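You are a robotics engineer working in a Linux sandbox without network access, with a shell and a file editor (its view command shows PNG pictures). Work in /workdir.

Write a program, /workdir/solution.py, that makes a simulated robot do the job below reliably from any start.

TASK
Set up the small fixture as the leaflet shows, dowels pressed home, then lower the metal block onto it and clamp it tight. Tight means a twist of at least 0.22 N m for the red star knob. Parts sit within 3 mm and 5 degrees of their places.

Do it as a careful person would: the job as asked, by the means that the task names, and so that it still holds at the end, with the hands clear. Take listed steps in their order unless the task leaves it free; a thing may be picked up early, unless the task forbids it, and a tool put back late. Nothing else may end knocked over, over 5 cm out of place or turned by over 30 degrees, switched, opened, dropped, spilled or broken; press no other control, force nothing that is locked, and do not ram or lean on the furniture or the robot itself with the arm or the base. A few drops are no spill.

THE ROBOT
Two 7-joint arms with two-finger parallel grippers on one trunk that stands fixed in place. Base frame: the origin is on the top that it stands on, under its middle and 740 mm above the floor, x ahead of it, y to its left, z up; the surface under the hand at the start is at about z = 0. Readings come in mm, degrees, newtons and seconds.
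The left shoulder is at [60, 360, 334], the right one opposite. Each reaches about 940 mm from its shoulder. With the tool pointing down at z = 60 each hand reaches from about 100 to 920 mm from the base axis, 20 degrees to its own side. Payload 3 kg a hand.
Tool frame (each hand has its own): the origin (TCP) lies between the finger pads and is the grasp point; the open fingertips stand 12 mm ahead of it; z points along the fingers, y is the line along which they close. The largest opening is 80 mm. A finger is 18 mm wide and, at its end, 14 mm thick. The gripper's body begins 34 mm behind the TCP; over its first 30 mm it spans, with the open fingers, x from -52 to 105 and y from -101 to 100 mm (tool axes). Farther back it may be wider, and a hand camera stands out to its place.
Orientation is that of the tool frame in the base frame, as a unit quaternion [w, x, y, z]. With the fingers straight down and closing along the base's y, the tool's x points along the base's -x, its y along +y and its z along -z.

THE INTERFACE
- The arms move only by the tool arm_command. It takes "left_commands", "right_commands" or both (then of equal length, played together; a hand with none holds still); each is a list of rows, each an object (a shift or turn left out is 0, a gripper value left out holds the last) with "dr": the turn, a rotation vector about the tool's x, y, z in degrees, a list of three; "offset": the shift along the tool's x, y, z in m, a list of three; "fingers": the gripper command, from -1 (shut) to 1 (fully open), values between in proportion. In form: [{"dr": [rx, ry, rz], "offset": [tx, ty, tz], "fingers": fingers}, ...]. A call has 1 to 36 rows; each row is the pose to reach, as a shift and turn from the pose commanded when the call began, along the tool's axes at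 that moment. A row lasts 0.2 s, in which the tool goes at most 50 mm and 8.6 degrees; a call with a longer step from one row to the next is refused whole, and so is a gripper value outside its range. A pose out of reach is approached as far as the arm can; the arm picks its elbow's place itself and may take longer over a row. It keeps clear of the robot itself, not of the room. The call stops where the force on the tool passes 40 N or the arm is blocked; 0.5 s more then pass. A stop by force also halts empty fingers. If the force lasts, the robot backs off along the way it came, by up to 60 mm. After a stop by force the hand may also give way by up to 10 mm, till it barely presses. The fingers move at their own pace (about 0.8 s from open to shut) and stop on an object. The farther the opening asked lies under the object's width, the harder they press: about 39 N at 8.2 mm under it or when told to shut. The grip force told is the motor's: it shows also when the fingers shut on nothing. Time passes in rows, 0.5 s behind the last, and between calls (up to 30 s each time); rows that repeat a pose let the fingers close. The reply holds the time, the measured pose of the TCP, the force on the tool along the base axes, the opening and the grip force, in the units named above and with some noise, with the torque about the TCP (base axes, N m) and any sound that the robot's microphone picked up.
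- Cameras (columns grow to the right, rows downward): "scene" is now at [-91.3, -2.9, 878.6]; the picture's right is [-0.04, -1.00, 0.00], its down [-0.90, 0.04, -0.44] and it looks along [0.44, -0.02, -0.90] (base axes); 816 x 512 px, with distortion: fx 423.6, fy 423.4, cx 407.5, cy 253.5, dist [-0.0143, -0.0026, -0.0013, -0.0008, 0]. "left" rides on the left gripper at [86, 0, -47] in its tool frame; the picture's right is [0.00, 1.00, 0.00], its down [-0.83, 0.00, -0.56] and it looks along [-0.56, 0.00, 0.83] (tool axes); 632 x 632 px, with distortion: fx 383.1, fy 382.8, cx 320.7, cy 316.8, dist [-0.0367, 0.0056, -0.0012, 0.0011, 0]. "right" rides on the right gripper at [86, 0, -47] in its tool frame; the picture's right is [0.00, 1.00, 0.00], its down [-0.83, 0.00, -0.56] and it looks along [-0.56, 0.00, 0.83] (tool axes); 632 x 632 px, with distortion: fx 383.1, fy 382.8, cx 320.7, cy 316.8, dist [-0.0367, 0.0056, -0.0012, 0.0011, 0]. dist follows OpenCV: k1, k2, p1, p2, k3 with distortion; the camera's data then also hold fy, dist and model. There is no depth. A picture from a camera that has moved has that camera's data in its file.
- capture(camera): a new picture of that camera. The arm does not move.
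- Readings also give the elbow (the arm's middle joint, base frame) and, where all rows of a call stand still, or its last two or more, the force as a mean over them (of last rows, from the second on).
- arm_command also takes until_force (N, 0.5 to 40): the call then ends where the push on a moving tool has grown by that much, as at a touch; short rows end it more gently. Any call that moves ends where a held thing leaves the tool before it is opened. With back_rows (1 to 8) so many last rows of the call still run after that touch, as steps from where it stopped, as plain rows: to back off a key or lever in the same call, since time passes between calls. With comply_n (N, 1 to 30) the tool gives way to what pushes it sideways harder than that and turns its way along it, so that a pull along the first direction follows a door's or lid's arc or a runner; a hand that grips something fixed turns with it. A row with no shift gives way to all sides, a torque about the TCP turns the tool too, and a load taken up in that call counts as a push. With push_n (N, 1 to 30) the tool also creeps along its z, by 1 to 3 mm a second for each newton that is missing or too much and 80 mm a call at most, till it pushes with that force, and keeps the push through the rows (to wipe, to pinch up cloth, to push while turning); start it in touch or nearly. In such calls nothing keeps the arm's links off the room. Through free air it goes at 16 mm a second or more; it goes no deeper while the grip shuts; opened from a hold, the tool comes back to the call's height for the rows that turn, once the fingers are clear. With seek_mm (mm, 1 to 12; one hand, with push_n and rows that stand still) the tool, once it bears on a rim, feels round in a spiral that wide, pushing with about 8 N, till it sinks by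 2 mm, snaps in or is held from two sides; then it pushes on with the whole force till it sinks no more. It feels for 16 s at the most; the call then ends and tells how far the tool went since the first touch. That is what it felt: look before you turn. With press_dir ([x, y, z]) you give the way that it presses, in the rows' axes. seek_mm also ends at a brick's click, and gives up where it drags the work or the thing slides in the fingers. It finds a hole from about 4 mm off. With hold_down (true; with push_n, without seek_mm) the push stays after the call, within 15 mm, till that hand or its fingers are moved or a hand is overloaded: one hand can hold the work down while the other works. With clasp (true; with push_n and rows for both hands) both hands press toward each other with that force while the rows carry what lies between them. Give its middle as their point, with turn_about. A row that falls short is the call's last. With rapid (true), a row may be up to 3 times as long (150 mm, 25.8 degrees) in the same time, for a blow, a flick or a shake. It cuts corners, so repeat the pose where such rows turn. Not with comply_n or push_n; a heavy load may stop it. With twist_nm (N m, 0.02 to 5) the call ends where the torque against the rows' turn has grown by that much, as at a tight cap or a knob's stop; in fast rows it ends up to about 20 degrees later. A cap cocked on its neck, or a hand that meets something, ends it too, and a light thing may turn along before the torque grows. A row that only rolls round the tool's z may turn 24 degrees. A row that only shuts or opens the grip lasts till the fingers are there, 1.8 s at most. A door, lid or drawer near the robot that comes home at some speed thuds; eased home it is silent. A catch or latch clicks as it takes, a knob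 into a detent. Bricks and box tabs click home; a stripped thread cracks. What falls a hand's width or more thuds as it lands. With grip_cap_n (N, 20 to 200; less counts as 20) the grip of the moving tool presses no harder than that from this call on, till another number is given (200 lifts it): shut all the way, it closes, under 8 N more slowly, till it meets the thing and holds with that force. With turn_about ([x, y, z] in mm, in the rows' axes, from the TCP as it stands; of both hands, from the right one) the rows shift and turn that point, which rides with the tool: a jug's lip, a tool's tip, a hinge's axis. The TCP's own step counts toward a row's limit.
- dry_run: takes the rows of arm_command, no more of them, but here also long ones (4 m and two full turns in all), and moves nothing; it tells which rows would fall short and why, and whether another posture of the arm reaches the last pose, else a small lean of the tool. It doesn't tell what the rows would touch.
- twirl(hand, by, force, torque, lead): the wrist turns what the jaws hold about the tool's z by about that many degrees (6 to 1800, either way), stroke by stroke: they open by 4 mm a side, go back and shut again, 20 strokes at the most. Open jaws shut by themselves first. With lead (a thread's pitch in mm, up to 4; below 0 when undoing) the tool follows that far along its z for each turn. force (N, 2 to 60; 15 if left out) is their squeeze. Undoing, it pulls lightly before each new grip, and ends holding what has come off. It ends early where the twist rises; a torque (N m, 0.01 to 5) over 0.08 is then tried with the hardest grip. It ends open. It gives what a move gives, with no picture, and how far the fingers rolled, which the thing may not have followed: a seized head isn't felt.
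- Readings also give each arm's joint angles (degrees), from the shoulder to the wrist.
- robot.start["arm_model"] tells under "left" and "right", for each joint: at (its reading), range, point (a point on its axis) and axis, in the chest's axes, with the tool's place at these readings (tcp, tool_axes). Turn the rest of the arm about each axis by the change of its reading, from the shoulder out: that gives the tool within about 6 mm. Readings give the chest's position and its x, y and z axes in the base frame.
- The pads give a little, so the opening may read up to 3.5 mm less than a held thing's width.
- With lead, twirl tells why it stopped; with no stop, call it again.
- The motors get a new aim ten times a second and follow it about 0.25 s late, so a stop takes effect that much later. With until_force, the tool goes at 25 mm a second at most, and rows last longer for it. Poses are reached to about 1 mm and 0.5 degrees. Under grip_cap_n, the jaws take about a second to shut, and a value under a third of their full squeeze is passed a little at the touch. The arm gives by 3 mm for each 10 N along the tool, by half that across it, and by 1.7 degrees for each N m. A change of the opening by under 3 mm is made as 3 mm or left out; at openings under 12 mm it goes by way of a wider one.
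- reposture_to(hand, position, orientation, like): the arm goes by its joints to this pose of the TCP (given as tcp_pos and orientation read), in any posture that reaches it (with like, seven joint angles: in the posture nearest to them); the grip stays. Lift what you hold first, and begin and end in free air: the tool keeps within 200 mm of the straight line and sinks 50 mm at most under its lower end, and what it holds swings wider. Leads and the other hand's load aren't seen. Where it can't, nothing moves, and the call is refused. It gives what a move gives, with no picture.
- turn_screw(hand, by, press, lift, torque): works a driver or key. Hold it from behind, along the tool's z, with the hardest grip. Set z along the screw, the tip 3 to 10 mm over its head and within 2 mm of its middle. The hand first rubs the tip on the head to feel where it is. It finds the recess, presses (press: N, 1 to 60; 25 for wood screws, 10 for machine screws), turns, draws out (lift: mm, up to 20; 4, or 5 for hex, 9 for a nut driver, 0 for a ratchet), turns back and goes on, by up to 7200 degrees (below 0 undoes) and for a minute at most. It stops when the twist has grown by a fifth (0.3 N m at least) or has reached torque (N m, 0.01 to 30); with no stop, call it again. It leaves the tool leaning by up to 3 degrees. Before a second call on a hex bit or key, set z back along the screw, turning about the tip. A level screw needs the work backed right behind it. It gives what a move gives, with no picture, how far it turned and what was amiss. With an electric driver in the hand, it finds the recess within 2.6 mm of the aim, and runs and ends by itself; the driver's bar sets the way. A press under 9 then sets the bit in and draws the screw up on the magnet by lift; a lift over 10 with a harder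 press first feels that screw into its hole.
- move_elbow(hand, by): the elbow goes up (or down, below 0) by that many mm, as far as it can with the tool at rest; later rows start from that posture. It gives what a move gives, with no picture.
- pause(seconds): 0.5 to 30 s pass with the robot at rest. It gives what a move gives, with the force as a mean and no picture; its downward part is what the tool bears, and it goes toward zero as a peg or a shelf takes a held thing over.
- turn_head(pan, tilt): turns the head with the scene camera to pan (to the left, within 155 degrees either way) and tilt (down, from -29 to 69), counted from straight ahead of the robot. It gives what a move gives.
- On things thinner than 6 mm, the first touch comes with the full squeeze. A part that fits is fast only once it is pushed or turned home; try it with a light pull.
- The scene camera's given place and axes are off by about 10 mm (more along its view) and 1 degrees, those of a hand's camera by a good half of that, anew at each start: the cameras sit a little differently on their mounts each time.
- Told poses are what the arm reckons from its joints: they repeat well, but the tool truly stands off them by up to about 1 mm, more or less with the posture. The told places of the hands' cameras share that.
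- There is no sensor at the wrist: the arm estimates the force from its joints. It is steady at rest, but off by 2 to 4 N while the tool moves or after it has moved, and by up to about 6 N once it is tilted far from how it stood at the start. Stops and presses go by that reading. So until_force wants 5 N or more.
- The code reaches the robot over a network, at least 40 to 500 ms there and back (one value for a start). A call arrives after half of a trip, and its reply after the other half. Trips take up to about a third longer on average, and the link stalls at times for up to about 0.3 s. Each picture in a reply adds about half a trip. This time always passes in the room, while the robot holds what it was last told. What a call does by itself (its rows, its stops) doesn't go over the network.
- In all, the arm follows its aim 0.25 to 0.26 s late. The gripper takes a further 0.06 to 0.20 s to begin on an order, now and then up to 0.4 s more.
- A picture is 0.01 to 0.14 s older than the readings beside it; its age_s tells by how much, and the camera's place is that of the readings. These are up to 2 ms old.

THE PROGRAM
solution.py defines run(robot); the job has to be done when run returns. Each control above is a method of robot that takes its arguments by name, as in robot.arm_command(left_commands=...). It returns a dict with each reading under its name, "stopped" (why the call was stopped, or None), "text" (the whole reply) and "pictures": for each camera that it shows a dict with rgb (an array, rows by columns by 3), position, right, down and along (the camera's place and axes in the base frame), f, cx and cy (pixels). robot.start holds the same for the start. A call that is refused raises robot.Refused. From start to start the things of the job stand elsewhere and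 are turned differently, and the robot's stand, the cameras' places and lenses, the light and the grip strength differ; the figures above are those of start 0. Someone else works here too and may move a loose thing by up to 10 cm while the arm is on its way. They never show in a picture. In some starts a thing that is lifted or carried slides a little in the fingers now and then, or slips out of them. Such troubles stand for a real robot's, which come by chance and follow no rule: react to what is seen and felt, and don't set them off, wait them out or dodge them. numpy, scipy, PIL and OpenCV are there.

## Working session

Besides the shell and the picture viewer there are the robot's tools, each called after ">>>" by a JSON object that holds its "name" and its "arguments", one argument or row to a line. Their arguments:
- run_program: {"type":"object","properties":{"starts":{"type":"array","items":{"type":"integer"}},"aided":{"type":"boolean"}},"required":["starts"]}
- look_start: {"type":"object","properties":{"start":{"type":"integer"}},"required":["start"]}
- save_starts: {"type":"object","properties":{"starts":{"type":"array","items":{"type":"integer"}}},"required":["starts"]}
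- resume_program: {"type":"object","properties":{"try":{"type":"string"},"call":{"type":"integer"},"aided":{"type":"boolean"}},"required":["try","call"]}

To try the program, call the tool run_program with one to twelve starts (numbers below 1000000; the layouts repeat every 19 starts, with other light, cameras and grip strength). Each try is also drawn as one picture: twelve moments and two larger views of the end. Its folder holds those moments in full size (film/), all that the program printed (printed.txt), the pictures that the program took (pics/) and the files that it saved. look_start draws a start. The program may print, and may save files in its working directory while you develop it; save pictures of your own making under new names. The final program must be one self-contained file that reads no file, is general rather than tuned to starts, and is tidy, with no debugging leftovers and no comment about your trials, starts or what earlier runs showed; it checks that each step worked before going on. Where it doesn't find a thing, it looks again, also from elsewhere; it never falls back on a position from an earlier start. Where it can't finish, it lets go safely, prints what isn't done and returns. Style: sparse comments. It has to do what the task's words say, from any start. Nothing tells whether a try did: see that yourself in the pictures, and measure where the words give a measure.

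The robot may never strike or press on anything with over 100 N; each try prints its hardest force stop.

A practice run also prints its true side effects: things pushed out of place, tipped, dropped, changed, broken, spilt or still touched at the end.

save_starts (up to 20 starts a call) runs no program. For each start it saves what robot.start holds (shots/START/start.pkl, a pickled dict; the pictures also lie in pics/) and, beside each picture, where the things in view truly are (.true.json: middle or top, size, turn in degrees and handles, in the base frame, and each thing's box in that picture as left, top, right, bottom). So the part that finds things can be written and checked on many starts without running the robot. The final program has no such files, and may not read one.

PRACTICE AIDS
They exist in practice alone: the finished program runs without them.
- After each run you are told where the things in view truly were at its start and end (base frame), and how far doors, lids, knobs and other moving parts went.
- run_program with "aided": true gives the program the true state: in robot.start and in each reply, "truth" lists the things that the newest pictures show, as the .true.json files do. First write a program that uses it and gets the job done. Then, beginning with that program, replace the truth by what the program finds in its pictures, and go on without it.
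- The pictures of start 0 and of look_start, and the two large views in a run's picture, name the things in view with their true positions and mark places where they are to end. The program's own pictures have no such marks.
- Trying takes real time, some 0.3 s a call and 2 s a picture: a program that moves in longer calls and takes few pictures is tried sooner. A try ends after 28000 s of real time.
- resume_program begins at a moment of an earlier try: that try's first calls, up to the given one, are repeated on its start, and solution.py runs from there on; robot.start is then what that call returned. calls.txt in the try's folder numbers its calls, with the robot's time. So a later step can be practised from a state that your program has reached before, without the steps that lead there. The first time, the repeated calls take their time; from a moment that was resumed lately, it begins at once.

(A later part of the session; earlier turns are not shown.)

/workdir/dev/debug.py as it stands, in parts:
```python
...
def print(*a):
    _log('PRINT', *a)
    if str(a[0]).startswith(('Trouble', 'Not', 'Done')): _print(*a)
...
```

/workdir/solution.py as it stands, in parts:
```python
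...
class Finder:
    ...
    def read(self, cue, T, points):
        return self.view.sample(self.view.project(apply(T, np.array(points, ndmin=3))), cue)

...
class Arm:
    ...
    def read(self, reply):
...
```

```bash
cd /workdir && cmp solution.py dev/final_055.py && echo SAME && wc -l solution.py && grep -n -i -E "truth|open\(|pickle|debug|imwrite|\.save|start[0-9]|runs/" solution.py | head -20; python3 -c "import ast;ast.parse(open('solution.py').read());print('parses')"; ls runs | tail -30
```

```text
SAME
1993 solution.py
parses
052_start2008
052_start2010
053_start2008
054_start2010
055_start2013
055_start2014
055_start2015
055_start2016
055_start2017
055_start2018
055_start2019
055_start2020
055_start2021
055_start2022
055_start2023
055_start2024
056_start2025
056_start2026
056_start2027
056_start2028
056_start2029
056_start2030
056_start2031
056_start3101
056_start3102
056_start3103
056_start3104
056_start3105
057_start2028
058_start2028
```

```bash
cd /workdir && cat dev/ends.py && python3 dev/ends.py 056 && ls -la dev/a.png
```

```text
import glob,cv2,sys,numpy as np
ims=[]
for r in sorted(glob.glob(f'/workdir/runs/{sys.argv[1]}_start*')):
    f=sorted(glob.glob(r+'/pics/*.png'),key=lambda f:int(f.split('/')[-1].split('_')[0]))[-1]; im=cv2.imread(f)
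    im=cv2.resize((255*(im/255.)**0.7).astype(np.uint8),(360,360),interpolation=cv2.INTER_AREA); cv2.putText(im,r[-4:],(5,20),0,0.7,(0,255,255),2); ims.append(im)
ims+=[0*ims[0]]*(-len(ims)%4)
cv2.imwrite('/workdir/dev/a.png',np.vstack([np.hstack(ims[i:i+4]) for i in range(0,len(ims),4)]))
-rw-r--r-- 1 agent agent 1952356 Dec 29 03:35 dev/a.png
```

View /workdir/dev/a.png

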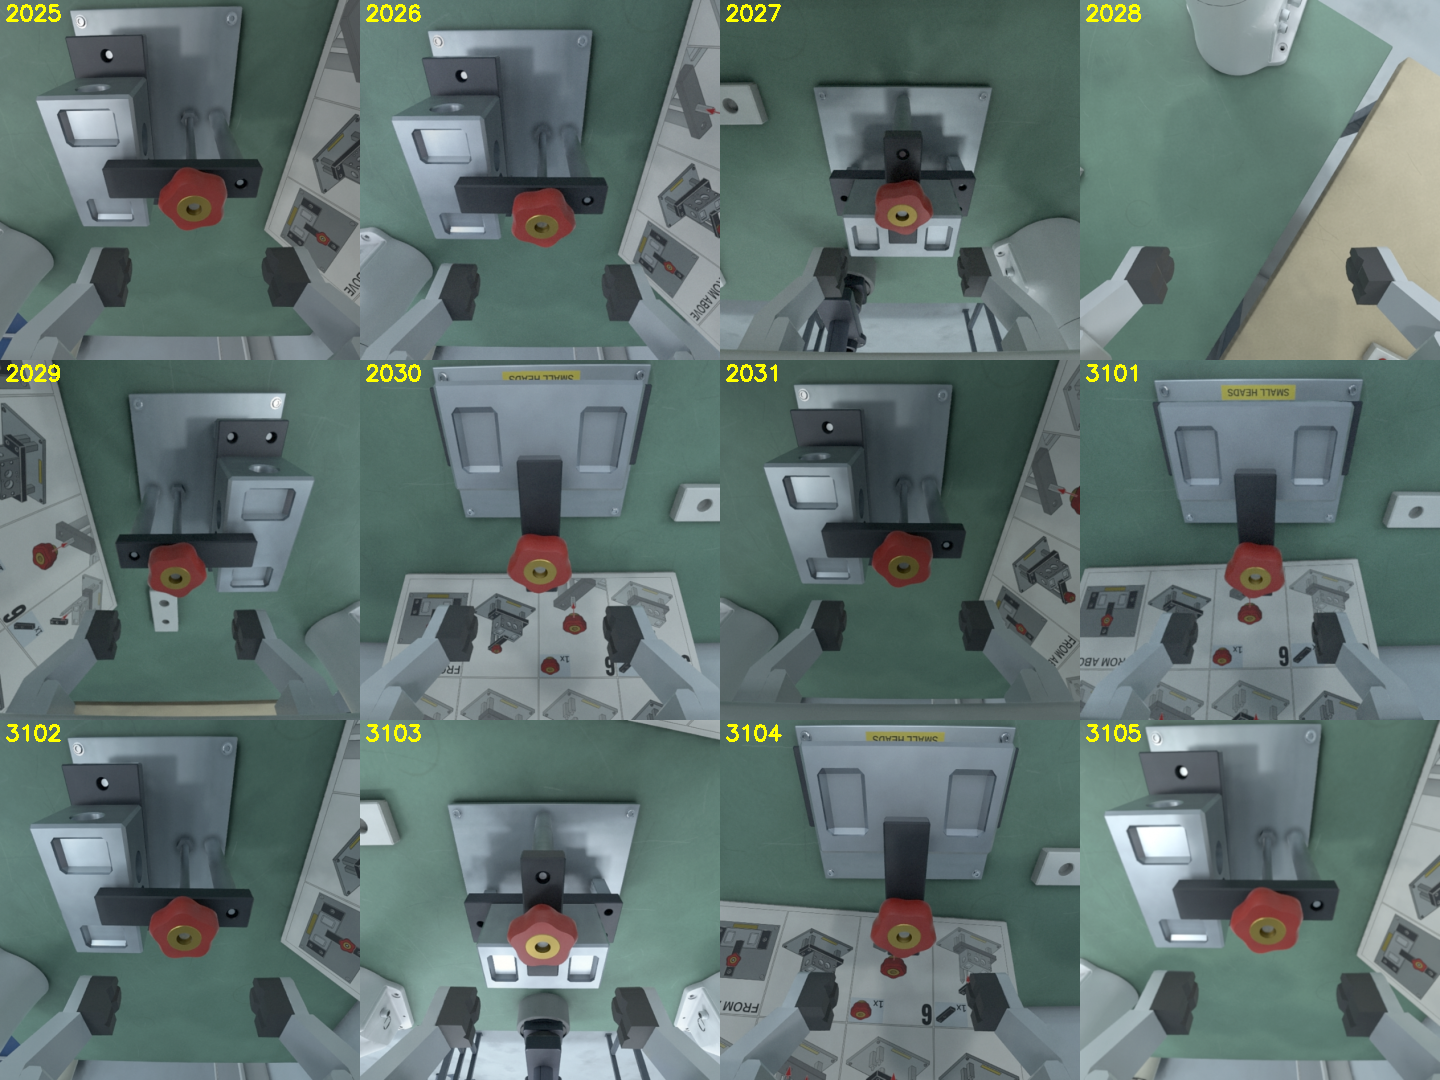

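```bash
cd /workdir && for d in runs/056_start*; do echo "== $d"; tail -4 $d/printed.txt; done; grep -n "#" solution.py | head -60
```

```text
== runs/056_start2025
Trouble: the right arm was stopped on its way: stopped in row 10 (right hand): the held thing left the tool; the commanded pose is now the measured one
Trouble: the right arm was stopped on its way: stopped in row 7 (right hand): the held thing left the tool; the commanded pose is now the measured one
Trouble: the right arm was stopped on its way: stopped in row 4 (right hand): the held thing left the tool; the commanded pose is now the measured one
Done: the block is clamped.
== runs/056_start2026
Trouble: the plate is no longer where it was
Done: the block is clamped.
== runs/056_start2027
Trouble: the fingers met something beside the knob
Trouble: the knob cannot be taken the right way
Done: the block is clamped.
== runs/056_start2028
Trouble: the block cannot be set right
Trouble: the block cannot be set right
Trouble: the block cannot be set right
Not done: lowering the block, laying the strap on, tightening the knob
== runs/056_start2029
Done: the block is clamped.
== runs/056_start2030
Trouble: the thick is no longer where it was
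Done: the block is clamped.
== runs/056_start2031
Trouble: the thick is no longer where it was
Done: the block is clamped.
== runs/056_start3101
Trouble: the right arm was stopped on its way: stopped in row 5 (right hand): the held thing left the tool; the commanded pose is now the measured one
Trouble: the left arm finds no way
Trouble: the knob slipped out
Done: the block is clamped.
== runs/056_start3102
Trouble: the left arm was stopped on its way: stopped in row 8 (left hand): the held thing left the tool; the commanded pose is now the measured one
Trouble: the right arm was stopped on its way: stopped in row 6 (right hand): the held thing left the tool; the commanded pose is now the measured one
Done: the block is clamped.
== runs/056_start3103
Trouble: the left arm was stopped on its way: stopped in row 36 (left hand): the held thing left the tool; the commanded pose is now the measured one
Trouble: the left arm was stopped on its way: stopped in row 6 (left hand): the held thing left the tool; the commanded pose is now the measured one
Trouble: the left arm was stopped on its way: stopped in row 6 (left hand): the held thing left the tool; the commanded pose is now the measured one
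Done: the block is clamped.
== runs/056_start3104
Trouble: the block is no longer where it was
Done: the block is clamped.
== runs/056_start3105
Done: the block is clamped.
19:# ---------------------------------------------------------------- poses
78:# ---------------------------------------------------------------- shapes
238:# The points on which a part can rest. The knob's hub is no part of its outline.
252:# The quarter turns that a part needs to lie right, with its x, y, +z or -z up.
314:# ---------------------------------------------------------------- pictures
454:# ---------------------------------------------------------------- finding things
457:# The face that a thing turns upward: its middle's x, its height, its size in x and y, and the search's cell.
493:        # Colours are measured against the mat's, which takes out the camera's cast.
674:        # A standing dowel shows only its top.
740:# ---------------------------------------------------------------- arms
751:        # The forearm bulges along the sixth axis, so that joint's point is put there.
786:        # The robot swings its elbow out when it reaches inward.
950:# ---------------------------------------------------------------- planning
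970:        # Held near its end, the heavy block may swing down.
982:        # A leaning hand leaves the dowel's -z end free and can stand it upright.
1029:    # The pads touch a round part only near its axis.
1114:        # A wall may stand right behind the mat.
1138:        # By swinging its elbow, the arm gets nearer to its foot than in a plain posture.
1152:        # A hand that would pass through a straight wrist turns upright instead.
1198:# ---------------------------------------------------------------- the job
1203:# How far over its seat a part first meets the fixture, how far over it it may be let go, and the push to get it there.
1790:        # The edges of a round part tell little about its tilt.
1886:            # The reading is rough, so the twist has to pass its mark amply, and twice.
```

```bash
cd /workdir && for d in runs/055_start* runs/056_start*; do n=$(grep -c -E "left the tool|slipped" $d/printed.txt); echo "$d slips=$n last=$(tail -1 $d/printed.txt | cut -c1-40)"; done; echo; for d in runs/055_start* runs/056_start*; do grep -h "Trouble" $d/printed.txt | sed -E 's/stopped in row [0-9]+ //' | cut -c1-110; done | sort | uniq -c | sort -rn; echo; ls runs/057_start2028 runs/058_start2028; head -3 runs/057_start2028/calls.txt; wc -l runs/057_start2028/calls.txt; head -5 runs/057_start2028/printed.txt | cut -c1-200
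```

```text
runs/055_start2013 slips=0 last=Done: the block is clamped.
runs/055_start2014 slips=0 last=Done: the block is clamped.
runs/055_start2015 slips=0 last=Done: the block is clamped.
runs/055_start2016 slips=2 last=Done: the block is clamped.
runs/055_start2017 slips=0 last=Done: the block is clamped.
runs/055_start2018 slips=0 last=Done: the block is clamped.
runs/055_start2019 slips=0 last=Done: the block is clamped.
runs/055_start2020 slips=0 last=Done: the block is clamped.
runs/055_start2021 slips=0 last=Done: the block is clamped.
runs/055_start2022 slips=1 last=Done: the block is clamped.
runs/055_start2023 slips=0 last=Done: the block is clamped.
runs/055_start2024 slips=1 last=Done: the block is clamped.
runs/056_start2025 slips=4 last=Done: the block is clamped.
runs/056_start2026 slips=0 last=Done: the block is clamped.
runs/056_start2027 slips=0 last=Done: the block is clamped.
runs/056_start2028 slips=2 last=Not done: lowering the block, laying the
runs/056_start2029 slips=0 last=Done: the block is clamped.
runs/056_start2030 slips=0 last=Done: the block is clamped.
runs/056_start2031 slips=0 last=Done: the block is clamped.
runs/056_start3101 slips=2 last=Done: the block is clamped.
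runs/056_start3102 slips=2 last=Done: the block is clamped.
runs/056_start3103 slips=5 last=Done: the block is clamped.
runs/056_start3104 slips=0 last=Done: the block is clamped.
runs/056_start3105 slips=0 last=Done: the block is clamped.

     11 Trouble: the right arm was stopped on its way: (right hand): the held thing left the tool; the commanded pose 
      9 Trouble: the block cannot be set right
      7 Trouble: the left arm was stopped on its way: (left hand): the held thing left the tool; the commanded pose is
      3 Trouble: the thick is no longer where it was
      3 Trouble: the plate is no longer where it was
      2 Trouble: the thin is not between the fingers
      2 Trouble: the strap was not lifted
      2 Trouble: the knob is no longer where it was
      1 Trouble: the thin is no longer where it was
      1 Trouble: the thin cannot be taken the right way
      1 Trouble: the strap is no longer where it was
      1 Trouble: the plate was not lifted
      1 Trouble: the plate does not sit in the fingers
      1 Trouble: the left arm finds no way
      1 Trouble: the knob slipped out
      1 Trouble: the knob cannot be taken the right way
      1 Trouble: the fingers met something beside the strap
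      1 Trouble: the fingers met something beside the knob
      1 Trouble: the block is no longer where it was

runs/057_start2028:
001_s_survey.pkl
002_l_calibrate.pkl
003_l_calibrate.pkl
004_l_calibrate.pkl
005_l_calibrate.pkl
006_l_calibrate.pkl
007_l_calibrate.pkl
calls.txt
film
film.png
log.txt
pics
printed.txt
solution.py

runs/058_start2028:
001_s_survey.pkl
002_l_calibrate.pkl
003_l_calibrate.pkl
004_l_calibrate.pkl
005_l_calibrate.pkl
006_r_calibrate.pkl
007_r_calibrate.pkl
008_r_calibrate.pkl
009_r_calibrate.pkl
calls.txt
film
film.png
log.txt
pics
printed.txt
solution.py
state_block_451.st
state_plate_0.st
1 1.4 s arm_command
2 2.6 s arm_command
3 2.8 s dry_run
477 runs/057_start2028/calls.txt
Traceback (most recent call last):
```

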